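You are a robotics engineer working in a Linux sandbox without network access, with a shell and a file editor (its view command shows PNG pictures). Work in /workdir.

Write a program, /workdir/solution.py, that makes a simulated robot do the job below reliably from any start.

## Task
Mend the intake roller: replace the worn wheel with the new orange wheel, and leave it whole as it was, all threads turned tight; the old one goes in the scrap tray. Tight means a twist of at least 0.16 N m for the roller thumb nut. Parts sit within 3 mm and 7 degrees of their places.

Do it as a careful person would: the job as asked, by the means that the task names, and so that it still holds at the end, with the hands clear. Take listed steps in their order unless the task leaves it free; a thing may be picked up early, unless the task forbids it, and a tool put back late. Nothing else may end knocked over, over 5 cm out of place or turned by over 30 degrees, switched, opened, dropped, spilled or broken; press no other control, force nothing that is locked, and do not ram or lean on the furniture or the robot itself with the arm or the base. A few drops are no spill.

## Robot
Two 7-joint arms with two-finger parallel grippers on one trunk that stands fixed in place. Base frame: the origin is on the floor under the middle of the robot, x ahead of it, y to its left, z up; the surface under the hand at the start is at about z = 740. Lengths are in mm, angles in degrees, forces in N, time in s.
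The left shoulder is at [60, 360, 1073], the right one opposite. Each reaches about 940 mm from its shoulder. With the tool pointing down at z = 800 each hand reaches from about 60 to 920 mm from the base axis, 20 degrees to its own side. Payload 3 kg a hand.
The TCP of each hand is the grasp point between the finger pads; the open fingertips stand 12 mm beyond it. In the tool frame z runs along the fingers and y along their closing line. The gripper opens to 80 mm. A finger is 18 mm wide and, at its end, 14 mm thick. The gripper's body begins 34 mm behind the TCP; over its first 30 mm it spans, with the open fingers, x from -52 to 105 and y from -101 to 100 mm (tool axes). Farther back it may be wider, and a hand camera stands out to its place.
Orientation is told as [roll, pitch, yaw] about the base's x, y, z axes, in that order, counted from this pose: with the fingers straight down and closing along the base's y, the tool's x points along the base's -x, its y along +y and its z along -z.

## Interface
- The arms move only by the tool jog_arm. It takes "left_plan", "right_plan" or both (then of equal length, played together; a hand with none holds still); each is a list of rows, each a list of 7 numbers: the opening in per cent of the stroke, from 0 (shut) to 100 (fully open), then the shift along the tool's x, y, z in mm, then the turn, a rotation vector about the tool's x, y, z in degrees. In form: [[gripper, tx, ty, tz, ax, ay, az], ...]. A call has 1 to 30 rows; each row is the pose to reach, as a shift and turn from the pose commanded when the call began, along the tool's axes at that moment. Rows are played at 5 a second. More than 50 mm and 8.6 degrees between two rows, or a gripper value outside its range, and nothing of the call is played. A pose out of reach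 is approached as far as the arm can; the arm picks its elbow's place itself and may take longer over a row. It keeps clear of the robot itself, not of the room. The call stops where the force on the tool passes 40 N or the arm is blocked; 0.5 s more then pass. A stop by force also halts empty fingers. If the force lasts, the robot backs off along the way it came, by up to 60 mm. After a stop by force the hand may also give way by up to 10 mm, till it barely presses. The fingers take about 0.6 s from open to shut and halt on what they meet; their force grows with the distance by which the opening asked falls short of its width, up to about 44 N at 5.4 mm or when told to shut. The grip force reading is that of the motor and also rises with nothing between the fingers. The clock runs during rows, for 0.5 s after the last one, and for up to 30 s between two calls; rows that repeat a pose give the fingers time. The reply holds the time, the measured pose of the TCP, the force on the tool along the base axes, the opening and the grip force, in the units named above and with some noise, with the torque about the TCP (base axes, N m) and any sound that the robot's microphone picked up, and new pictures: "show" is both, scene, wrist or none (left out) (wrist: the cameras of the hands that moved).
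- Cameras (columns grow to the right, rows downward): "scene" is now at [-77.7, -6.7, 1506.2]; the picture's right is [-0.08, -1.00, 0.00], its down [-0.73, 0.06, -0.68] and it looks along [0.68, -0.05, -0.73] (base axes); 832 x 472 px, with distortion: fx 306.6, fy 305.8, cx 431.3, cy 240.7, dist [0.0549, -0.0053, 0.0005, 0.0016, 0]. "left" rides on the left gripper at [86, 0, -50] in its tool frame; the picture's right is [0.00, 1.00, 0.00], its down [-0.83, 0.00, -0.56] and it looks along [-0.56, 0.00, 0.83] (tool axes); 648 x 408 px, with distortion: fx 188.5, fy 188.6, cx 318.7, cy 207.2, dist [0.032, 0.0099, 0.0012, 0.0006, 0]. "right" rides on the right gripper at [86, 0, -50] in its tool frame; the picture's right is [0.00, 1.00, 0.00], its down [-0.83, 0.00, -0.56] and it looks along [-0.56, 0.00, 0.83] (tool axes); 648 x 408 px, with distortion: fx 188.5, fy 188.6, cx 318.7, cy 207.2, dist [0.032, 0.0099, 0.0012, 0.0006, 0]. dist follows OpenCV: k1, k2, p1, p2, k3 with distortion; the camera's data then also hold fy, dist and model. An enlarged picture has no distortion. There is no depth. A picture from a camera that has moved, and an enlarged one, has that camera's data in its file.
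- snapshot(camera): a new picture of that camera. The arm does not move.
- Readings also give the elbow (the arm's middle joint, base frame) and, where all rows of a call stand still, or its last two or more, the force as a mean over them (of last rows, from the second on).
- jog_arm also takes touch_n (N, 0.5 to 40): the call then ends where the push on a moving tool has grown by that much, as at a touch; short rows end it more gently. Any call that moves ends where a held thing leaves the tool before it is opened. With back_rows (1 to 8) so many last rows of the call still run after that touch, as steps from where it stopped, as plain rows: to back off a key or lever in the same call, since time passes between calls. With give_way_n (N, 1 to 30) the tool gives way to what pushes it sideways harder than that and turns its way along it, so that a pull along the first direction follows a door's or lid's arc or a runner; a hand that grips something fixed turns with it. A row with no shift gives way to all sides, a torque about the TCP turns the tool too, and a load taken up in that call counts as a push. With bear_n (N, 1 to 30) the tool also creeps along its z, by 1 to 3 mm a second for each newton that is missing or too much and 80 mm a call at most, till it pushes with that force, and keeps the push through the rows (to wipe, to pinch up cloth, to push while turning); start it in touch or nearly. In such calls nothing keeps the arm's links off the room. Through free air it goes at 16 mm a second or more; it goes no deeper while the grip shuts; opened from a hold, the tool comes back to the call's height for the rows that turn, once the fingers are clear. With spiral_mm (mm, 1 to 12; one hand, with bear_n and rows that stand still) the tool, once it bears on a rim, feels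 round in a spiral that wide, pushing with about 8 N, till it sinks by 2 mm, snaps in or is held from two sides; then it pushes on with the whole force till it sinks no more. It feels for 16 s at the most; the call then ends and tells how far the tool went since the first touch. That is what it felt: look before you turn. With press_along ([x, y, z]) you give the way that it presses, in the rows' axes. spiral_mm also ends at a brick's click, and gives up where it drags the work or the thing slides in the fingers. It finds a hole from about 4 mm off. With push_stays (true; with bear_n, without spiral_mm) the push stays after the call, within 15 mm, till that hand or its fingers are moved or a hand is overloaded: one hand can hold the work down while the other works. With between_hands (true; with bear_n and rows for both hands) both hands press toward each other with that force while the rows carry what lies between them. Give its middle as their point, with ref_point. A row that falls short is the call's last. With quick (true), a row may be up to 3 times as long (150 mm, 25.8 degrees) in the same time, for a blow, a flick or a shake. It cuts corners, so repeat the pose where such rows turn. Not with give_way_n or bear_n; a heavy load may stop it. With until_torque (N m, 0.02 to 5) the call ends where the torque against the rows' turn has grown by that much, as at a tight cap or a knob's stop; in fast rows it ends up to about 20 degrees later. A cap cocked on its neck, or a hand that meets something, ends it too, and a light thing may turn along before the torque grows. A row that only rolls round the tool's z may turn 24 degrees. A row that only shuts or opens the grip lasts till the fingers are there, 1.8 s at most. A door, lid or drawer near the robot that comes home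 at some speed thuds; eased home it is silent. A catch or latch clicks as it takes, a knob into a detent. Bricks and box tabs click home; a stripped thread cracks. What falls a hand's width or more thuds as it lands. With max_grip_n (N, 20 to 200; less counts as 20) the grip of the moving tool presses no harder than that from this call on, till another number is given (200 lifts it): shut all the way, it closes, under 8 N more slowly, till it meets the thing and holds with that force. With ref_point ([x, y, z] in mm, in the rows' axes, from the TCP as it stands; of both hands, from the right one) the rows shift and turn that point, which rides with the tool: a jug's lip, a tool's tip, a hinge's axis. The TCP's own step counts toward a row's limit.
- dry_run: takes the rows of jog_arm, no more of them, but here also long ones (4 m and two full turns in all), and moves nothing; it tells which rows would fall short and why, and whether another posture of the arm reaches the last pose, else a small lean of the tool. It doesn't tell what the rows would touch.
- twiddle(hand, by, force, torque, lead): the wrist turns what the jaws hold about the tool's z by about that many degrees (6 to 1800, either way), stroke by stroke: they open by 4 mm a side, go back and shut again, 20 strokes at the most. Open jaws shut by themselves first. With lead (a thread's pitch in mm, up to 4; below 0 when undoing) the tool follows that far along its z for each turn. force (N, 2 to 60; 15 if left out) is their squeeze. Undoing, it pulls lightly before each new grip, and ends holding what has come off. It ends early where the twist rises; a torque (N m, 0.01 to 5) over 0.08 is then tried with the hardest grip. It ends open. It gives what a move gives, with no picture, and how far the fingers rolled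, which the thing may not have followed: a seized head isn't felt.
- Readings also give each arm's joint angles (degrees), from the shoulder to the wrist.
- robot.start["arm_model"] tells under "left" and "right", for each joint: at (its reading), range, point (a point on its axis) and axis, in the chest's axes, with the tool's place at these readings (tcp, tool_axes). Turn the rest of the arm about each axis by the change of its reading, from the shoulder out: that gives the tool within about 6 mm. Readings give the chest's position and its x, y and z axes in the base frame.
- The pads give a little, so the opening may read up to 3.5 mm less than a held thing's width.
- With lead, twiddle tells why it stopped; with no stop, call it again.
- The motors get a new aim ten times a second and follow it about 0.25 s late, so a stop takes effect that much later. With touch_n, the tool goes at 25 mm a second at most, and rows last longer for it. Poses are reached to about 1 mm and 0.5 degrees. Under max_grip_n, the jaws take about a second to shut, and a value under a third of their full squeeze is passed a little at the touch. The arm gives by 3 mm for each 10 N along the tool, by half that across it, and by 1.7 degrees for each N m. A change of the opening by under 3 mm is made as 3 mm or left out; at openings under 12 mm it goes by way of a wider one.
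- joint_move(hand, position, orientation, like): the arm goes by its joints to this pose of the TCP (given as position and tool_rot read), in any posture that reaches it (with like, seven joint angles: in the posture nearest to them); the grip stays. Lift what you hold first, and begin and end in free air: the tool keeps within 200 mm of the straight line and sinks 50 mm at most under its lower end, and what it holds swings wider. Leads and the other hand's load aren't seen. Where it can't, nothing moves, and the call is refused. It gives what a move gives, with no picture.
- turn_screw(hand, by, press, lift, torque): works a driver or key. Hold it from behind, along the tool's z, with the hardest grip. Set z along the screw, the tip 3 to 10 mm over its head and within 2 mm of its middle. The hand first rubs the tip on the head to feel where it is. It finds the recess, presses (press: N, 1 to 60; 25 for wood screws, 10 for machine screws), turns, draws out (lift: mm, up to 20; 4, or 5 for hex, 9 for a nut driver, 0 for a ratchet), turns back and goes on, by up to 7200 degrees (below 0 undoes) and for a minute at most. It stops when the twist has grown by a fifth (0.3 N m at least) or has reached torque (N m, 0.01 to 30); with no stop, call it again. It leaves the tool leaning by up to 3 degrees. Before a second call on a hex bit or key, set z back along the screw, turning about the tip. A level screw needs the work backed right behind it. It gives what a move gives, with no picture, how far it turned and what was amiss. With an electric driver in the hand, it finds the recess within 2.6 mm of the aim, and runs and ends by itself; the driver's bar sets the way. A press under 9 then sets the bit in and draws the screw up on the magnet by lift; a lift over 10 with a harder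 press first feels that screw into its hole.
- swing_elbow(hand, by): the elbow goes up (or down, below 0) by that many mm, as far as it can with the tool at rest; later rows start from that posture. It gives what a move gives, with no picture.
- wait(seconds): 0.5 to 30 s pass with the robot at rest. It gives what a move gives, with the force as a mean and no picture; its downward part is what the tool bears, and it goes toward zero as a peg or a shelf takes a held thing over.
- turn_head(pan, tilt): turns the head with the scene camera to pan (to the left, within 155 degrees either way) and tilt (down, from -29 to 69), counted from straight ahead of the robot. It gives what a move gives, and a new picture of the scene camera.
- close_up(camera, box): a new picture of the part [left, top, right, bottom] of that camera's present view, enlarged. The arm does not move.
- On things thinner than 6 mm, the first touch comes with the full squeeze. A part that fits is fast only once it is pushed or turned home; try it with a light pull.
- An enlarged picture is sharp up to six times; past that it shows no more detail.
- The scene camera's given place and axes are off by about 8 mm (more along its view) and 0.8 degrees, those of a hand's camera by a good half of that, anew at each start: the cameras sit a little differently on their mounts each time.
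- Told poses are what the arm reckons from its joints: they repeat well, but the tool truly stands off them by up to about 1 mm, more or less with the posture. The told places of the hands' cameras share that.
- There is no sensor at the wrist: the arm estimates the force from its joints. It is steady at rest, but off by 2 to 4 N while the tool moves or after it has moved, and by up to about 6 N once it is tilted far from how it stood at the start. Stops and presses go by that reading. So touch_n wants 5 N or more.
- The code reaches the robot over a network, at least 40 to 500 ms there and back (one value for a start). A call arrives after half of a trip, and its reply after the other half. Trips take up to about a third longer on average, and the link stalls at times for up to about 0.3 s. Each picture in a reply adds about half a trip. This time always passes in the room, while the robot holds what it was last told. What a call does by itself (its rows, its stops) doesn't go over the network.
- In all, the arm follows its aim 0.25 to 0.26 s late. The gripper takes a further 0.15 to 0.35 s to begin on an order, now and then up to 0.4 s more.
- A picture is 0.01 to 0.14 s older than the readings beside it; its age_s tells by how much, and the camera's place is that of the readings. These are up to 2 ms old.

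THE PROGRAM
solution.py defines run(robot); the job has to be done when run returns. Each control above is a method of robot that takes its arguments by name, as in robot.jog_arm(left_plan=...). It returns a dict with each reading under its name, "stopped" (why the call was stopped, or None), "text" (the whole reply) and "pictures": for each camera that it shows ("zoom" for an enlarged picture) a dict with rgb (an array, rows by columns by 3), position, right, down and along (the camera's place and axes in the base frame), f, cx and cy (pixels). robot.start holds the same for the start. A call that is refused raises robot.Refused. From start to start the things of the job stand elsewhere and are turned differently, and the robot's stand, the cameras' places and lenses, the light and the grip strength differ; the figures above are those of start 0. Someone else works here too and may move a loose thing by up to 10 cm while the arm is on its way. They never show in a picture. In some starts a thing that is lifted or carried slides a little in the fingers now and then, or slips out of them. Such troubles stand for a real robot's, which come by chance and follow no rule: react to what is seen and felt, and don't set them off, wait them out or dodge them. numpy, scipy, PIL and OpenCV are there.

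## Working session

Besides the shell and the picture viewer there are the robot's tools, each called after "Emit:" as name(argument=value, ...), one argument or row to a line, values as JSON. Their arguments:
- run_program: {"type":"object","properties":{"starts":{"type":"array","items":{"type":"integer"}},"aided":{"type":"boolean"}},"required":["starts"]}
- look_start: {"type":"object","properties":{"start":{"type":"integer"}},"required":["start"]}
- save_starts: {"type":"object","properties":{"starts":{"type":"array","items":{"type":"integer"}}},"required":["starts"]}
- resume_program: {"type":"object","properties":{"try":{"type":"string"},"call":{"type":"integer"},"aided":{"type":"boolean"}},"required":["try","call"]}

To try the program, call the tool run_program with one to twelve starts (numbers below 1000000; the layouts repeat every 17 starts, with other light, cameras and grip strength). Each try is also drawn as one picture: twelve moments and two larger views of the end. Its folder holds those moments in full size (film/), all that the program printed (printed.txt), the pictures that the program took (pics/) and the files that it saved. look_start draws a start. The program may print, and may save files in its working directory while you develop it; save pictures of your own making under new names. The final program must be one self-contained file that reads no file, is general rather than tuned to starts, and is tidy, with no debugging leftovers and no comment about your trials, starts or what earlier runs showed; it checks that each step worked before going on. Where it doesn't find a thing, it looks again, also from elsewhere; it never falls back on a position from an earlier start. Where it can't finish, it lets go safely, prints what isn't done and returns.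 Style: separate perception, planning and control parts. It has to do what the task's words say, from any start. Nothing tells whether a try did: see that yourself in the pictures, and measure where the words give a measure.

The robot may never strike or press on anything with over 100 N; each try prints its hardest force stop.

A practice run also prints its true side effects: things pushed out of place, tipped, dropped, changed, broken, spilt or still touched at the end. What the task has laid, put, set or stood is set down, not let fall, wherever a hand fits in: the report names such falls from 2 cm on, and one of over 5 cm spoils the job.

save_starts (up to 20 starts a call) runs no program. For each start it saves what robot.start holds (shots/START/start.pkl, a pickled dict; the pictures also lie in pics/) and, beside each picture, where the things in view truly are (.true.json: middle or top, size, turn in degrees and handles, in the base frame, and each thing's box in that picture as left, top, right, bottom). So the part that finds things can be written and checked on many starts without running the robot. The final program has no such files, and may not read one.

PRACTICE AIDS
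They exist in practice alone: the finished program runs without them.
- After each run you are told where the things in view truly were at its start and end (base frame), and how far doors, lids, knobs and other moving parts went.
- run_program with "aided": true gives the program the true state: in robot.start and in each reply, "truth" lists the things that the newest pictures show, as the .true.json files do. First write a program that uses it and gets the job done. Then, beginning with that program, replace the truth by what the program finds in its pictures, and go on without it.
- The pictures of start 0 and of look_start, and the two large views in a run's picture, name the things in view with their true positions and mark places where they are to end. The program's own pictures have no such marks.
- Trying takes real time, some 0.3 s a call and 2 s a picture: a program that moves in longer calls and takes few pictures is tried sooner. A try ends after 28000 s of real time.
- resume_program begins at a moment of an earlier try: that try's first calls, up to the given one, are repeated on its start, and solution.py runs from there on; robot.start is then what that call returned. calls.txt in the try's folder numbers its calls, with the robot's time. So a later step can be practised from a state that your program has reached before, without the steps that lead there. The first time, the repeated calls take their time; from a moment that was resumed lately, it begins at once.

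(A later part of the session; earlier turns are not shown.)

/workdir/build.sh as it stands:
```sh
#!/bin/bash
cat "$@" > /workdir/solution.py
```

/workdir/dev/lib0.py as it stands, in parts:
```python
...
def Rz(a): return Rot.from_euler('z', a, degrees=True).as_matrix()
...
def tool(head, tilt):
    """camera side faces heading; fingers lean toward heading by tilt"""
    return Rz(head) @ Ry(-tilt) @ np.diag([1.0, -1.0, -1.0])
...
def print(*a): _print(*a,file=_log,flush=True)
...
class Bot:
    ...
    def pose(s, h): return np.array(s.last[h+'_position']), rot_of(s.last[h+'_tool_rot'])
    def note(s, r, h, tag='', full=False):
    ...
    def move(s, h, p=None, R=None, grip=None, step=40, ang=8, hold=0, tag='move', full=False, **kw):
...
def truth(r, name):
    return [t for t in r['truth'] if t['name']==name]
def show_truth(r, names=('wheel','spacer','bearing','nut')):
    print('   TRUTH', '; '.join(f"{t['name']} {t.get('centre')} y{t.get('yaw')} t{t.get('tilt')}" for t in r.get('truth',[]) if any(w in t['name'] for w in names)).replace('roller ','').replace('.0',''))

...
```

Emit:
resume_program(
  try="009_start0",
  call=85,
  aided=true,
)

```text
start 0: the program ran to its end; ended at 416 s after 46 calls; force stops 0; side effects: rol worn is still touched; picture: runs/011_start0/film.png
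truly, at the start (base frame, mm): roller pulley middle [505.0, -30.0, 787.0], turned -90.0 degrees; green wheel middle [505.0, -30.0, 826.0], turned -90.0 degrees; orange wheel middle [581.0, -73.0, 746.0], turned -171.0 degrees; roller spacer middle [505.0, -30.0, 882.0], turned -90.0 degrees; green wheel middle [505.0, -30.0, 901.0], turned -90.0 degrees; roller spacer middle [505.0, -30.0, 920.0], turned -90.0 degrees; roller bearing middle [505.0, -30.0, 937.0], turned -90.0 degrees; roller thumb nut middle [505.0, -30.0, 950.0], turned -90.0 degrees; worn wheel middle [505.0, -30.0, 864.0], turned -90.0 degrees; rol scrap top [583.0, 95.0, 744.0], turned -88.0 degrees; relay middle [559.0, -360.0, 765.0], turned 0.0 degrees; orange breaker middle [503.0, -360.0, 764.0], turned 0.0 degrees; orange breaker middle [463.0, -360.0, 764.0], turned 0.0 degrees; green breaker middle [423.0, -360.0, 764.0], turned 0.0 degrees; breaker holder middle [455.0, -360.0, 749.0], turned 0.0 degrees; power hub leaflet middle [744.0, -560.0, 873.0], turned -90.0 degrees
truly, at the end (base frame, mm): roller pulley middle [505.0, -30.0, 787.0], turned -90.0 degrees; roller spacer middle [505.0, -30.0, 807.0], turned -90.0 degrees; green wheel middle [505.0, -30.0, 826.0], turned -90.0 degrees; roller spacer middle [505.0, -30.0, 845.0], turned -90.0 degrees; orange wheel middle [581.0, -73.0, 746.0], turned -171.0 degrees; roller spacer middle [427.0, -283.0, 752.0], turned -90.0 degrees; green wheel middle [499.0, -263.0, 746.0], turned -90.0 degrees; roller spacer middle [508.0, -112.0, 751.0], turned -28.0 degrees; roller bearing middle [430.0, -178.0, 745.0], turned -89.0 degrees; roller thumb nut middle [370.0, -216.0, 747.0], turned -131.0 degrees; worn wheel middle [505.0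, -30.0, 943.0], turned -85.0 degrees; rol scrap top [583.0, 95.0, 744.0], turned -88.0 degrees; scrap tray middle [583.0, 95.0, 754.0], turned -88.0 degrees; fuse pack middle [505.0, 275.0, 749.0], turned -4.0 degrees; green spares carton right back ear middle [533.0, 357.0, 741.0], turned to 0.0 degrees (shut 90.0, open 0.0); green spares carton right side middle [450.0, 357.0, 741.0], turned to 0.0 degrees (shut 90.0, open 0.0)
truly, parts that move: green spares carton right back ear turns from 90 (shut) to 0 (open) degrees: 0 at the start, 0 to 0 on the way, 0 at the end; green spares carton right side turns from 90 (shut) to 0 (open) degrees: 0 at the start, 0 to 0 on the way, 0 at the end
```

```bash
cd /workdir; d=$(ls -d runs/* | tail -1); echo $d; grep -v zoom $d/log.txt | sed -e 's/array//g' -e 's/  */ /g' | cut -c1-300
```

```text
runs/011_start0
wait [505.0, -30.3, 957.2] [0.1, 45.6, 119.9] [0.1, -1.3, -1.3]
wait [505.0, -30.3, 957.2] [0.1, 45.6, 119.9] [0.1, -1.3, -1.4]
wait [505.0, -30.3, 957.2] [0.1, 45.6, 119.9] [0.0, -1.3, -1.3]
wait [505.0, -30.3, 957.2] [0.1, 45.6, 119.9] [0.2, -1.4, -1.4]
 TRUTH worn wheel [505, -30, 952] y-91 t1
('s', 0, 0, 0, 337.0) -> z 873.7 dxy [ 0.43 -0.25] rot [-0.12 0.01 -0.17] F [0.1, -1.7, -1.1] [0.05, 0.06, 0.06] 349.6
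 TRUTH worn wheel [505, -30, 952] y-91 t0
 TEXT the right tool went since the first touch: [-1.3, -0.7, -76.7]
('s', 0, 1.2, 0, 353.3) -> z 873.7 dxy [ 0.61 -0.35] rot [-0.16 0.07 0.16] F [0.3, -2.0, -0.7] [0.2, 0.09, 0.21] 362.9
 TRUTH worn wheel [505, -30, 952] y-90 t0
 TEXT the right tool went since the first touch: [0.0, -1.1, -69.2]
('s', -1.5, 0, 2, 366.6) -> z 880.8 dxy [ 0.3 -0.29] rot [-0.29 -0.09 1.73] F [-0.6, -0.9, -1.9] [-0.11, -0.26, 0.11] 376.0
 TRUTH worn wheel [505, -30, 952] y-89 t1
 TEXT the right tool went since the first touch: [0.1, 0.0, -62.2]
('s', 1, -1, 5, 379.7) -> z 887.2 dxy [0.5 0.06] rot [0. 0. 3.3] F [-0.1, -1.9, -1.5] [0.13, -0.11, 0.15] 391.6
 TRUTH worn wheel [505, -30, 951] y-88 t0
('w', 0, 0, 0, 395.2) -> z 938.6 dxy [-0.05 -0.09] rot [ 0.27 -0.25 3.56] F [-2.6, -2.7, 0.2] [0.04, -0.15, 0.17] 398.0
 TRUTH worn wheel [505, -30, 952] y-88 t0
('w', 0, 1, 4, 400.9) -> z 949.8 dxy [0.14 0.04] rot [-0.16 0.23 8.01] F [-5.1, -3.0, 6.0] [-0.12, -0.14, 0.09] 403.8
 TRUTH worn wheel [506, -30, 949] y-84 t0
('w', -1, 0, -6, 406.8) -> z 945.2 dxy [ 0.04 -0.14] rot [ 0.09 0.05 -2.2 ] F [-4.3, -2.8, 3.0] [0.13, -0.12, 0.23] 409.6
 TRUTH worn wheel [505, -30, 942] y-94 t0
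('w', 1, -1, 8, 412.5) -> z 952.6 dxy [ 0.31 -0.06] rot [-0.2 -0.4 11.91] F [-4.0, -0.7, 7.0] [0.2, -0.02, 0.07] 415.3
 TRUTH worn wheel [505, -30, 943] y-85 t1
```

```bash
cd /workdir; ls runs dev; cat dev/lib0.py | sed -n 12,200p
```

```text
dev:
cam0.py
e1.py
e2.py
e3.py
e4.py
e5.py
e6.py
e7.py
e8.py
kin0.py
lib0.py

runs:
002_start1
003_start0
004_start0
005_start0
006_start0
007_start0
008_start0
008_start3
008_start5
008_start9
009_start0
010_start0
011_start0
def Ry(a): return Rot.from_euler('y', a, degrees=True).as_matrix()
def tool(head, tilt):
    """camera side faces heading; fingers lean toward heading by tilt"""
    return Rz(head) @ Ry(-tilt) @ np.diag([1.0, -1.0, -1.0])
_log=open('log.txt','w')
_print=print
def print(*a): _print(*a,file=_log,flush=True)
class Short(Exception): pass
class Bot:
    def __init__(s, robot):
        s.r = robot; s.last = robot.start; s.cmd = {}; s.grip = {}; s.n = 0; s.quiet=False
        for h in ('left','right'):
            s.cmd[h] = s.pose(h); s.grip[h] = min(100, s.last[h+'_opening']/0.8)
    def pose(s, h): return np.array(s.last[h+'_position']), rot_of(s.last[h+'_tool_rot'])
    def note(s, r, h, tag='', full=False):
        s.n += 1
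        if 't' in r and h+'_position' in r: s.last = r
        x = ' | '.join(l for l in r['text'].split('\n') if not l.startswith(('left_','right_','chest','head','t:','right joints','left joints')))
        x = ' | '.join(l[:150] for l in x.split(' | ') if not l.startswith('stops so far'))
        x = x.replace('the force on the tool changed by as much as was asked; the commanded pose now lies on the row\'s line, as far along as the tool got','TOUCH')
        if x: print('   TEXT', x)
        l = s.last
        if not s.quiet: print(f"[{s.n}] {tag} t={l['t']} {h} p={l[h+'_position']} r={l[h+'_tool_rot']} F={l[h+'_wrist_force']} M={l[h+'_moment']} o={l[h+'_opening']} g={l[h+'_gripper_force']} q={[int(v) for v in l[h+'_joint angles']]}")
        return r
    def move(s, h, p=None, R=None, grip=None, step=40, ang=8, hold=0, tag='move', full=False, **kw):
        p0, R0 = s.cmd[h]
        p = p0 if p is None else np.array(p, float); R = R0 if R is None else R
        if grip is not None: s.grip[h] = grip
        rv = Rot.from_matrix(R0.T @ R).as_rotvec(degrees=True)
        n = max(1, int(np.ceil(max(np.linalg.norm(p-p0)/step, np.linalg.norm(rv)/ang))))
        poses = [(p0+(p-p0)*k/n, R0 @ Rot.from_rotvec(rv*k/n, degrees=True).as_matrix()) for k in range(1, n+1)]
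        poses += [poses[-1]]*hold
        while poses:
            part, poses = poses[:30], poses[30:]
            p0, R0 = s.cmd[h]
            rows = [[float(s.grip[h]), *map(float, R0.T@(q-p0)), *map(float, Rot.from_matrix(R0.T@Q).as_rotvec(degrees=True))] for q, Q in part]
            r = s.note(s.r.jog_arm(**{h+'_plan': rows}, **kw), h, tag, full)
            if r['stopped'] or any(k in kw for k in ('bear_n','give_way_n')):
                s.cmd[h] = s.pose(h); return r
            s.cmd[h] = part[-1]
            if np.linalg.norm(s.pose(h)[0]-part[-1][0]) > 6:
                print('   SHORT', part[-1][0]); s.cmd[h] = s.pose(h); raise Short()
        return r
    def servo(s, h, p, R, n=3, tol=0.15):
        p=np.array(p,float); s.move(h,p,R)
        for i in range(n):
            pm,Rm=s.pose(h); e=np.linalg.norm(pm-p); a=np.degrees(Rot.from_matrix(Rm.T@R).magnitude())
            if e<tol and a<0.25: break
            s.cmd[h]=(pm,Rm); s.move(h,p,R)
        pm,Rm=s.pose(h); return pm-p, Rot.from_matrix(Rm@R.T).as_rotvec(degrees=True), i
    def jmove(s, h, p, R, like=None):
        kw = {} if like is None else {'like': list(map(float, like))}
        r = s.note(s.r.joint_move(hand=h, position=list(map(float,p)), orientation=list(map(float,rpy_of(R))), **kw), h, 'jmove', True)
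        print('    q', r[h+'_joint angles'])
        s.cmd[h] = s.pose(h); return r
    def zoom_at(s, h, P, half, cam=None):
        """close-up of hand camera about base point P, half-width in mm"""
        p, R = s.pose(h)
        c = p + R@np.array([86,0,-50.]); A = R@np.array([[0,1,0],[-0.827,0,-0.5625],[-0.5625,0,0.827]]).T
        v = A.T@(np.array(P,float)-c); x = v[:2]/v[2]; r2 = x@x
        u = x*(1+0.032*r2+0.0099*r2*r2)*188.5+[318.7,207.2]; w = half/v[2]*188.5
        box = [int(max(0,u[0]-w*1.59)), int(max(0,u[1]-w)), int(min(648,u[0]+w*1.59)), int(min(408,u[1]+w))]
        r = s.r.close_up(camera=h, box=box); s.n += 1; print(f'[{s.n}] zoom')
        s.z=r
        return r['pictures']['zoom']
def truth(r, name):
    return [t for t in r['truth'] if t['name']==name]
def show_truth(r, names=('wheel','spacer','bearing','nut')):
    print('   TRUTH', '; '.join(f"{t['name']} {t.get('centre')} y{t.get('yaw')} t{t.get('tilt')}" for t in r.get('truth',[]) if any(w in t['name'] for w in names)).replace('roller ','').replace('.0',''))

def run(robot):
    try: go(robot)
    except Short: pass
```

```bash
cd /workdir; python3 - <<'E'
s=open('dev/lib0.py').read()
s=s.replace("l[:150]","l[:220]")
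s=s.replace("    def jmove(","""    def roll(s,h,deg,dz,step=24,**kw):
        n=int(np.ceil(abs(deg)/step)); rows=[[float(s.grip[h]),0,0,dz*k/n,0,0,deg*k/n] for k in range(1,n+1)]
        p0,R0=s.cmd[h]
        r=s.note(s.r.jog_arm(**{h+'_plan':rows},**kw),h,f'roll{deg}')
        s.cmd[h]=s.pose(h) if r['stopped'] or 'bear_n' in kw else (p0+R0[:,2]*dz,R0@Rz(deg)); return r
    def jmove(""")
open('dev/lib0.py','w').write(s)
E
cat > dev/e9.py <<'E'
def go(robot):
    b = Bot(robot); b.grip['right']=0; h='right'
    X = np.array([505., -30])
    def tr():
        r=robot.snapshot(camera='left'); show_truth(r,['nut'])
    R=tool(54,0); xy=X+[0.8,-0.6]-np.array([0.5,0.8])
    b.move(h,[*xy,985],R,max_grip_n=20)
    b.move(h,[*xy,960],step=4,touch_n=6); tr()
    b.roll(h,288,0,bear_n=5); tr()
    p,R=b.pose(h)
    b.move(h,p+[0,0,3],step=3); tr()
    b.move(h,p)
    for i in range(9):
        b.move(h,grip=42)
        b.cmd[h]=b.pose(h)
        z=b.pose(h)[0][2]
        b.roll(h,-288,0)
        b.move(h,[*X,z],tool(np.degrees(np.arctan2(b.cmd[h][1][1,0],b.cmd[h][1][0,0])),0)) if i==0 else None
        b.move(h,grip=0)
        r=b.roll(h,288,1.0,until_torque=0.3); tr()
        if r['stopped']: break
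    b.note(robot.wait(seconds=0.5),h,'wait')
    b.move(h,grip=42)
    b.roll(h,-60,0)
    b.note(robot.twiddle(hand=h,by=180,force=15,torque=0.3,lead=1.25),h,'twiddle'); tr()
E
./build.sh dev/lib0.py dev/e9.py
```

```text
(no output)
```

Emit:
resume_program(
  try="005_start0",
  call=12,
  aided=true,
)

```text
start 0: the program ran to its end; ended at 331 s after 54 calls; force stops 0; side effects: none; picture: runs/012_start0/film.png
truly, at the start (base frame, mm): roller pulley middle [505.0, -30.0, 787.0], turned -90.0 degrees; green wheel middle [505.0, -30.0, 826.0], turned -90.0 degrees; orange wheel middle [581.0, -73.0, 746.0], turned -171.0 degrees; roller spacer middle [505.0, -30.0, 882.0], turned -90.0 degrees; green wheel middle [505.0, -30.0, 901.0], turned -90.0 degrees; roller spacer middle [505.0, -30.0, 920.0], turned -90.0 degrees; roller bearing middle [505.0, -30.0, 937.0], turned -90.0 degrees; roller thumb nut middle [505.0, -30.0, 950.0], turned -90.0 degrees; worn wheel middle [505.0, -30.0, 864.0], turned -90.0 degrees; rol scrap top [583.0, 95.0, 744.0], turned -88.0 degrees; relay middle [559.0, -360.0, 765.0], turned 0.0 degrees; orange breaker middle [503.0, -360.0, 764.0], turned 0.0 degrees; orange breaker middle [463.0, -360.0, 764.0], turned 0.0 degrees; green breaker middle [423.0, -360.0, 764.0], turned 0.0 degrees; breaker holder middle [455.0, -360.0, 749.0], turned 0.0 degrees; power hub leaflet middle [744.0, -560.0, 873.0], turned -90.0 degrees
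truly, at the end (base frame, mm): roller pulley middle [505.0, -30.0, 787.0], turned -90.0 degrees; roller spacer middle [505.0, -30.0, 807.0], turned -90.0 degrees; green wheel middle [505.0, -30.0, 826.0], turned -90.0 degrees; roller spacer middle [505.0, -30.0, 845.0], turned -90.0 degrees; orange wheel middle [581.0, -73.0, 746.0], turned -171.0 degrees; roller spacer middle [505.0, -30.0, 882.0], turned -90.0 degrees; green wheel middle [505.0, -30.0, 901.0], turned -90.0 degrees; roller spacer middle [505.0, -30.0, 920.0], turned -90.0 degrees; roller bearing middle [505.0, -30.0, 937.0], turned -90.0 degrees; roller thumb nut middle [505.0, -30.0, 950.0], turned -41.0 degrees; worn wheel middle [505.0, -30.0, 864.0], turned -90.0 degrees; rol scrap top [583.0, 95.0, 744.0], turned -88.0 degrees; scrap tray middle [583.0, 95.0, 754.0], turned -88.0 degrees; fuse pack middle [505.0, 275.0, 749.0], turned -4.0 degrees; shim tin middle [395.0, 275.0, 749.0], turned -102.0 degrees; green spares carton right back ear middle [533.0, 357.0, 741.0], turned to 0.0 degrees (shut 90.0, open 0.0)
truly, parts that move: green spares carton right back ear turns from 90 (shut) to 0 (open) degrees: 0 at the start, 0 to 0 on the way, 0 at the end
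```

```bash
cd /workdir; d=$(ls -d runs/* | tail -1); echo $d; grep -v zoom $d/log.txt | sed -e 's/ right//' -e 's/, /,/g' -e 's/ q=.*,\(.*\)]/ q7=\1/' | grep -v "o=3[34]" | cut -c1-260
```

```text
runs/012_start0
[1] move t=232.5 p=[505.4,-31.2,985.6] r=[0.1,-0.1,-125.8] F=[0.3,-1.6,-1.6] M=[0.26,0.03,-0.04] o=24.8 g=23.3 q7=-192
   TEXT stopped in row 6 (right hand): TOUCH
[2] move t=234.4 p=[504.8,-30.9,970.6] r=[-0.1,-0.2,-125.8] F=[-0.8,0.4,-1.4] M=[0.14,0.02,-0.04] o=24.8 g=21.3 q7=-192
   TRUTH thumb nut [505,-30,961] y-17 t0
[3] roll288 t=238.7 p=[505.0,-30.3,966.9] r=[0.0,-0.1,-53.8] F=[-2.6,0.9,2.4] M=[0.21,0.19,0.13] o=24.8 g=21.0 q7=92
   TRUTH thumb nut [505,-30,957] y55 t0
[4] move t=239.8 p=[505.0,-30.3,966.9] r=[-0.1,-0.1,-53.8] F=[-1.6,1.7,-1.2] M=[0.22,0.19,0.11] o=24.8 g=21.3 q7=92
   TRUTH thumb nut [505,-30,957] y55 t0
[5] move t=240.8 p=[505.0,-30.3,966.9] r=[-0.1,-0.1,-53.8] F=[-2.9,0.7,2.9] M=[0.19,0.21,0.1] o=24.8 g=21.2 q7=92
[9] move t=248.1 p=[504.2,-30.7,964.3] r=[-0.1,0.0,-125.9] F=[-1.5,1.4,0.1] M=[0.13,0.02,0.02] o=25.0 g=16.9 q7=-191
[10] roll288 t=251.1 p=[505.2,-30.5,963.7] r=[0.0,-0.1,-54.0] F=[2.3,3.4,-0.7] M=[0.1,0.18,0.08] o=25.0 g=17.1 q7=92
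   TRUTH thumb nut [505,-30,956] y127 t0
[13] move t=257.5 p=[504.4,-30.4,963.0] r=[-0.2,-0.1,-125.6] F=[-1.4,2.4,0.8] M=[0.07,-0.17,0.06] o=24.8 g=16.8 q7=-192
[14] roll288 t=260.5 p=[505.0,-30.3,962.2] r=[0.2,0.2,-54.0] F=[-0.5,2.8,-0.1] M=[0.2,0.12,0.17] o=24.8 g=16.7 q7=92
   TRUTH thumb nut [505,-30,955] y-162 t0
[17] move t=267.2 p=[504.4,-30.4,962.4] r=[-0.2,0.3,-125.7] F=[-0.6,2.1,-0.3] M=[0.16,0.14,0.04] o=25.0 g=16.4 q7=-192
[18] roll288 t=270.2 p=[505.1,-30.4,961.1] r=[0.1,-0.1,-53.8] F=[-1.7,1.3,-0.2] M=[0.17,0.01,0.0] o=25.0 g=16.9 q7=92
   TRUTH thumb nut [505,-30,954] y-90 t0
[21] move t=276.3 p=[504.4,-30.7,961.2] r=[-0.2,0.2,-125.7] F=[-1.9,1.7,-1.1] M=[0.11,-0.01,0.11] o=25.0 g=16.8 q7=-192
[22] roll288 t=279.3 p=[505.2,-30.3,960.1] r=[0.1,0.0,-54.0] F=[-1.1,3.2,-0.7] M=[0.04,0.11,0.13] o=25.0 g=16.8 q7=92
   TRUTH thumb nut [505,-30,953] y-18 t0
[25] move t=285.7 p=[504.5,-30.3,960.4] r=[0.0,0.1,-125.8] F=[-1.4,1.3,-0.6] M=[0.16,-0.12,0.02] o=24.8 g=16.7 q7=-191
[26] roll288 t=288.7 p=[505.0,-30.2,959.5] r=[0.0,-0.1,-53.8] F=[-1.8,1.9,-0.4] M=[0.11,-0.01,0.03] o=24.8 g=17.3 q7=92
   TRUTH thumb nut [505,-30,952] y54 t0
[29] move t=295.0 p=[504.5,-30.4,959.3] r=[-0.2,0.1,-125.7] F=[-0.5,0.9,-0.7] M=[0.32,0.16,-0.01] o=25.0 g=16.6 q7=-191
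[30] roll288 t=298.0 p=[505.2,-30.3,958.3] r=[0.0,0.0,-54.1] F=[-2.3,0.9,0.6] M=[0.31,-0.05,-0.08] o=25.0 g=17.2 q7=92
   TRUTH thumb nut [505,-30,951] y126 t0
[33] move t=304.5 p=[504.5,-30.5,958.5] r=[-0.1,0.1,-125.6] F=[-0.7,1.6,-0.4] M=[0.2,-0.02,0.12] o=24.8 g=16.3 q7=-191
[34] roll288 t=308.1 p=[505.7,-31.2,957.7] r=[0.2,0.0,-53.9] F=[-1.1,0.1,2.4] M=[0.08,-0.09,0.1] o=24.8 g=16.2 q7=92
   TRUTH thumb nut [505,-30,950] y-38 t0
[37] move t=314.4 p=[504.4,-30.4,957.5] r=[0.0,0.2,-125.7] F=[-1.2,1.2,-0.5] M=[0.22,0.13,0.0] o=25.0 g=16.4 q7=-191
   TEXT stopped in row 7 (right hand): the torque grew by the amount asked; the commanded pose is now the measured one
[38] roll288 t=317.2 p=[505.6,-31.8,957.8] r=[0.1,0.1,108.2] F=[0.3,1.8,-1.5] M=[0.09,-0.14,0.14] o=25.0 g=16.3 q7=-67
   TRUTH thumb nut [505,-30,950] y-38 t0
[39] wait t=318.5 p=[505.6,-31.8,957.8] r=[0.1,0.1,108.2] F=[-0.5,0.1,-1.5] M=[0.09,-0.14,0.16] o=24.8 g=21.1 q7=-67
   TEXT fingers rolled: 180.0 | strokes: 2
[42] twiddle t=331.0 p=[503.4,-29.4,957.6] r=[0.0,0.1,-11.6] F=[0.3,-0.9,0.0] M=[0.17,-0.02,0.06] o=38.8 g=0.1 q7=50
   TRUTH thumb nut [505,-30,950] y-41 t0
```

```bash
cd /workdir; tail -4 runs/012_start0/calls.txt; cat > dev/e10.py <<'E'
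def go(robot):
    b = Bot(robot); h='right'; b.quiet=True
    X = np.array([505., -30])
    def tr(tag):
        r=b.note(robot.wait(seconds=0.5),h)
        y=''
        if tag[0]=='*':
            s=robot.snapshot(camera='left'); y=[(t['centre'][2],t['yaw']) for t in truth(s,'roller thumb nut')]
        print(tag,r['t'],r['right_position'],r['right_tool_rot'][2],'M',r['right_moment'],'g',r['right_gripper_force'],y)
    b.move(h,[*X,957.5],tool(168,0),grip=42); b.roll(h,-96,0); tr('open')
    b.move(h,grip=0,max_grip_n=200); tr('*shut')
    for i in range(8):
        b.roll(h,3,0); tr('*' if i%3==1 else 'step')
    b.roll(h,40,0,step=5); tr('*far')
    b.move(h,grip=42); tr('*open')
    b.roll(h,96,0)
    b.move(h,grip=0); tr('shut')
    r=b.roll(h,-30,0,step=3); tr('*undo')
    b.move(h,grip=42); b.roll(h,-60,0); b.move(h,grip=0); tr('*shut')
    r=b.roll(h,90,0,step=3,until_torque=0.4); tr('*until')
    b.move(h,grip=42); tr('*open')
E
./build.sh dev/lib0.py dev/e10.py
```

```text
63 319.7 s jog_arm
64 321.0 s jog_arm
65 331.0 s twiddle
66 331.1 s snapshot
```

Emit:
resume_program(
  try="012_start0",
  call=66,
  aided=true,
)

```text
start 0: the program ran to its end; ended at 382 s after 48 calls; force stops 0; side effects: none; picture: runs/013_start0/film.png
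truly, at the start (base frame, mm): roller pulley middle [505.0, -30.0, 787.0], turned -90.0 degrees; green wheel middle [505.0, -30.0, 826.0], turned -90.0 degrees; orange wheel middle [581.0, -73.0, 746.0], turned -171.0 degrees; roller spacer middle [505.0, -30.0, 882.0], turned -90.0 degrees; green wheel middle [505.0, -30.0, 901.0], turned -90.0 degrees; roller spacer middle [505.0, -30.0, 920.0], turned -90.0 degrees; roller bearing middle [505.0, -30.0, 937.0], turned -90.0 degrees; roller thumb nut middle [505.0, -30.0, 950.0], turned -90.0 degrees; worn wheel middle [505.0, -30.0, 864.0], turned -90.0 degrees; rol scrap top [583.0, 95.0, 744.0], turned -88.0 degrees; relay middle [559.0, -360.0, 765.0], turned 0.0 degrees; orange breaker middle [503.0, -360.0, 764.0], turned 0.0 degrees; orange breaker middle [463.0, -360.0, 764.0], turned 0.0 degrees; green breaker middle [423.0, -360.0, 764.0], turned 0.0 degrees; breaker holder middle [455.0, -360.0, 749.0], turned 0.0 degrees; power hub leaflet middle [744.0, -560.0, 873.0], turned -90.0 degrees
truly, at the end (base frame, mm): roller pulley middle [505.0, -30.0, 787.0], turned -90.0 degrees; roller spacer middle [505.0, -30.0, 807.0], turned -90.0 degrees; green wheel middle [505.0, -30.0, 826.0], turned -90.0 degrees; roller spacer middle [505.0, -30.0, 845.0], turned -90.0 degrees; orange wheel middle [581.0, -73.0, 746.0], turned -171.0 degrees; roller spacer middle [505.0, -30.0, 882.0], turned -90.0 degrees; green wheel middle [505.0, -30.0, 901.0], turned -90.0 degrees; roller spacer middle [505.0, -30.0, 920.0], turned -90.0 degrees; roller bearing middle [505.0, -30.0, 937.0], turned -90.0 degrees; roller thumb nut middle [505.0, -30.0, 950.0], turned -41.0 degrees; worn wheel middle [505.0, -30.0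, 864.0], turned -90.0 degrees; rol scrap top [583.0, 95.0, 744.0], turned -88.0 degrees; scrap tray middle [583.0, 95.0, 754.0], turned -88.0 degrees; fuse pack middle [505.0, 275.0, 749.0], turned -4.0 degrees; shim tin middle [395.0, 275.0, 749.0], turned -102.0 degrees; green spares carton right back ear middle [533.0, 357.0, 741.0], turned to 0.0 degrees (shut 90.0, open 0.0)
truly, parts that move: green spares carton right back ear turns from 90 (shut) to 0 (open) degrees: 0 at the start, 0 to 0 on the way, 0 at the end
```

```bash
cd /workdir; d=$(ls -d runs/* | tail -1); echo $d; cut -c1-200 $d/log.txt
```

```text
runs/013_start0
open 335.2 [505.2, -30.1, 957.9] 83.8 M [0.07, -0.03, 0.08] g 0.1 
*shut 337.4 [504.8, -30.0, 957.9] 83.8 M [0.05, 0.02, 0.09] g 43.4 [(950.0, -41.0)]
step 339.5 [504.7, -30.3, 957.9] 81.5 M [-0.01, 0.02, 0.38] g 44.3 
* 341.5 [504.7, -30.3, 957.9] 78.4 M [0.08, -0.05, 0.18] g 43.7 [(950.0, -41.0)]
step 343.6 [504.7, -30.2, 957.9] 75.4 M [0.01, 0.06, 0.12] g 44.2 
step 345.6 [504.7, -30.2, 957.9] 72.4 M [0.01, 0.03, 0.24] g 43.6 
* 347.6 [504.8, -29.9, 957.9] 69.6 M [0.2, 0.15, 0.15] g 43.9 [(950.0, -41.0)]
step 349.8 [504.8, -29.8, 957.9] 66.6 M [0.17, 0.0, 0.25] g 43.9 
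step 351.7 [504.7, -30.2, 957.9] 63.7 M [0.11, 0.09, 0.19] g 44.1 
* 353.7 [504.7, -30.1, 957.9] 60.5 M [0.08, -0.07, 0.18] g 43.4 [(950.0, -41.0)]
*far 357.2 [504.5, -30.0, 957.8] 20.5 M [0.18, 0.01, 0.22] g 44.2 [(950.0, -41.0)]
*open 359.6 [505.5, -29.9, 957.8] 19.9 M [0.07, -0.1, -0.06] g 0.0 [(950.0, -41.0)]
shut 363.5 [505.0, -30.6, 957.8] -76.2 M [0.05, 0.12, 0.06] g 43.8 
*undo 367.3 [505.2, -30.5, 957.9] -46.1 M [0.1, -0.01, -0.03] g 43.9 [(950.0, -11.0)]
*shut 372.6 [505.1, -29.8, 957.9] 14.1 M [0.08, -0.12, 0.02] g 43.5 [(950.0, -11.0)]
   TEXT stopped in row 14 (right hand): the torque grew by the amount asked; the commanded pose is now the measured one
*until 378.8 [505.0, -30.1, 957.8] -25.1 M [0.09, -0.18, -0.01] g 44.1 [(950.0, -41.0)]
*open 381.3 [505.0, -30.1, 957.8] -25.1 M [0.11, -0.16, 0.03] g 0.0 [(950.0, -41.0)]
```

```bash
cd /workdir; mkdir -p src; cat > src/p0_head.py <<'E'
"""Mend the intake roller: strip the shaft down to the worn wheel, swap it, rebuild.

The thumb nut is worked from above. Every other part is held by its rim with the
hand leaning 45 degrees: the shaft then passes between the gripper's body and its
camera, and the same hold still reaches the bench.

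Units: mm, degrees, N, N m. Places are in the base frame unless said otherwise.
"""
from dataclasses import dataclass, field, replace

import cv2
import numpy as np
from scipy import ndimage, optimize
from scipy.spatial.transform import Rotation

E
cat > src/p1_geometry.py <<'E'

# ---------------------------------------------------------------- geometry

UP = np.array([0.0, 0.0, 1.0])


class Trouble(Exception):
    """A step did not work."""


def wrap(angle, period=360.0):
    return (angle + period / 2) % period - period / 2


def direction(heading):
    a = np.radians(heading)
    return np.stack([np.cos(a), np.sin(a), np.zeros_like(a)], -1)


def bearing_of(vector):
    return float(np.degrees(np.arctan2(vector[1], vector[0])))


def tool_axes(heading, tilt):
    """Tool axes as columns. The camera side faces `heading`; the fingers lean that way by `tilt`."""
    ahead, t = direction(np.asarray(heading, float)), np.radians(tilt)[..., None]
    x, z = ahead * np.cos(t) + UP * np.sin(t), ahead * np.sin(t) - UP * np.cos(t)
    return np.stack([x, np.cross(z, x), z], -1)


@dataclass(frozen=True)
class Pose:
    """A pose of the TCP with a level closing line. The heading is not wrapped, so it also tells the wrist's winding."""
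    position: np.ndarray
    heading: float
    tilt: float

    @property
    def axes(self):
        return tool_axes(self.heading, self.tilt)

    def shifted(self, by):
        return replace(self, position=self.position + by)

    def at_height(self, z):
        return self.shifted(UP * (z - self.position[2]))

    def towards(self, other, share):
        return Pose(self.position + share * (other.position - self.position),
                    self.heading + share * (other.heading - self.heading),
                    self.tilt + share * (other.tilt - self.tilt))


def steps_between(start, goal, step, turn=8.0):
    swing = np.hypot(goal.heading - start.heading, goal.tilt - start.tilt)
    count = max(1, int(np.ceil(max(np.linalg.norm(goal.position - start.position) / step, swing / turn))))
    return [start.towards(goal, k / count) for k in range(1, count + 1)]

E
cat > dev/ctl_v0.py <<'E'
import pickle, os
np.set_printoptions(precision=2, suppress=True, linewidth=160)
LOG=open('log.txt','w')
def log(*a): print(*a,file=LOG,flush=True)
class A0:
    def __init__(s, robot, name, rec):
        s.robot, s.name, s.rec = robot, name, rec; s.side = 1 if name=='right' else -1
        s.reading = robot.start; s.opening=80
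        s.aim_p, s.aim_R = s.measured(); s.pose = Pose(s.aim_p, 180.0*s.side, 0.0)
    def measured(s):
        return np.array(s.reading[s.name+'_position']), Rotation.from_euler('xyz', s.reading[s.name+'_tool_rot'], degrees=True).as_matrix()@np.diag([-1.,1,-1])
    def go(s, goal, step=45, hold=0, **kw):
        poses = steps_between(s.pose, goal, step)+[goal]*hold
        while poses:
            part, poses = poses[:30], poses[30:]
            rows=[[s.opening/0.8, *map(float,s.aim_R.T@(q.position-s.aim_p)), *map(float,Rotation.from_matrix(s.aim_R.T@q.axes).as_rotvec(degrees=True))] for q in part]
            q0=s.reading[s.name+'_joint angles']
            r=s.robot.jog_arm(**{s.name+'_plan':rows},**kw); s.reading=r
            s.rec['moves'].append((s.name,q0,[(q.position,q.heading,q.tilt) for q in part],r[s.name+'_joint angles'],r['t']))
            s.pose=part[-1]; s.aim_p,s.aim_R=s.pose.position,s.pose.axes
            e=s.measured()[0]-s.aim_p
            log(s.name,r['t'],s.pose.position,round(s.pose.heading),round(s.pose.tilt),'err',e,[int(v) for v in r[s.name+'_joint angles']],r['stopped'] or '')
            if np.linalg.norm(e)>4 or r['stopped']: log(r['text']); raise Trouble()
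    def shot(s,tag,P=None,half=None):
        if P is None: r=s.robot.snapshot(camera=s.name); pic=r['pictures'][s.name]
        else:
            c=s.robot.start['pictures'][s.name]; p,R=s.measured()
            C=p+R@np.array([86,0,-50.]); A=R@np.array([[0,1,0],[-0.827,0,-0.5625],[-0.5625,0,0.827]]).T
            v=A.T@(np.array(P,float)-C); x=v[:2]/v[2]; r2=x@x
            u=x*(1+c['dist'][0]*r2+c['dist'][1]*r2*r2)*c['f']+[c['cx'],c['cy']]; w=half/v[2]*c['f']
            H,W=c['rgb'].shape[:2]
            box=[int(max(0,u[0]-w*W/H)),int(max(0,u[1]-w)),int(min(W,u[0]+w*W/H)),int(min(H,u[1]+w))]
            r=s.robot.close_up(camera=s.name,box=box); pic=r['pictures']['zoom']
        s.rec['shots'][tag]=dict(pic=pic,hand=s.name,tcp=s.measured(),opening=s.reading[s.name+'_opening'],truth=r.get('truth'))
        return r
def run(robot):
    rec={'moves':[],'shots':{},'start':dict(robot.start)}
    try: go(robot,rec)
    except Trouble: log('TROUBLE')
    pickle.dump(rec,open('rec.pkl','wb'))
E
cat > dev/e11.py <<'E'
def go(robot,rec):
    T={t['name']:t for t in robot.start['truth']}
    X=np.array([*T['roller thumb nut']['centre'][:2],0.])
    name='left' if X[1]>0 else 'right'
    a=A0(robot,name,rec); o=A0(robot,'left' if name=='right' else 'right',rec); s=a.side
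    o.go(Pose(np.array([330.,s*480,1200]),180.*o.side,0.))
    a.go(Pose(X+[-150,0,1150],180.*s,0.),hold=1)
    a.shot('near'); a.shot('fingers_v',a.measured()[0],38)
    radial=bearing_of(X-[60,-360*s,0])*s
    h=(360+radial-60)*s
    a.go(Pose(X+[0,0,1110]-direction(h)*25,h,45.),hold=1)
    r=a.shot('above'); a.shot('fingers_t',a.measured()[0],38)
    for t in r['truth']: T[t['name']]=t
    for k,dh in enumerate((0,-60,30)):
        g=h+dh*s
        a.go(Pose(X+[0,0,990]-direction(g)*25,g,45.),hold=1)
        a.shot(f'nut{k}',X+[0,0,957],28)
        if k==0: a.shot('fingers_l',a.measured()[0],38)
    a.go(Pose(X+[0,0,1020]-direction(h)*25,h,45.))
    for nm,key in (('orange wheel','centre'),('rol scrap','top')):
        if nm not in T: continue
        W=np.array(T[nm][key]); g=(360+bearing_of(W-[60,-360*s,0])*s-40)*s
        a.go(Pose(np.array([W[0],W[1],1010])-direction(g)*40,g,45.),hold=1)
        a.shot(nm,W,110)
    a.go(Pose(X+[0,0,1020]-direction(h)*25,h,45.))
    a.go(Pose(X+[0,0,1010],270.*s,0.),hold=1); a.shot('nut_v',X+[0,0,957],28)
    a.go(Pose(X+[0,0,1010],150.*s,0.),hold=1); a.shot('nut_v2',X+[0,0,957],28)
E
./build.sh src/p0_head.py src/p1_geometry.py dev/ctl_v0.py dev/e11.py; python3 -c "import solution"
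```

```text
(no output)
```

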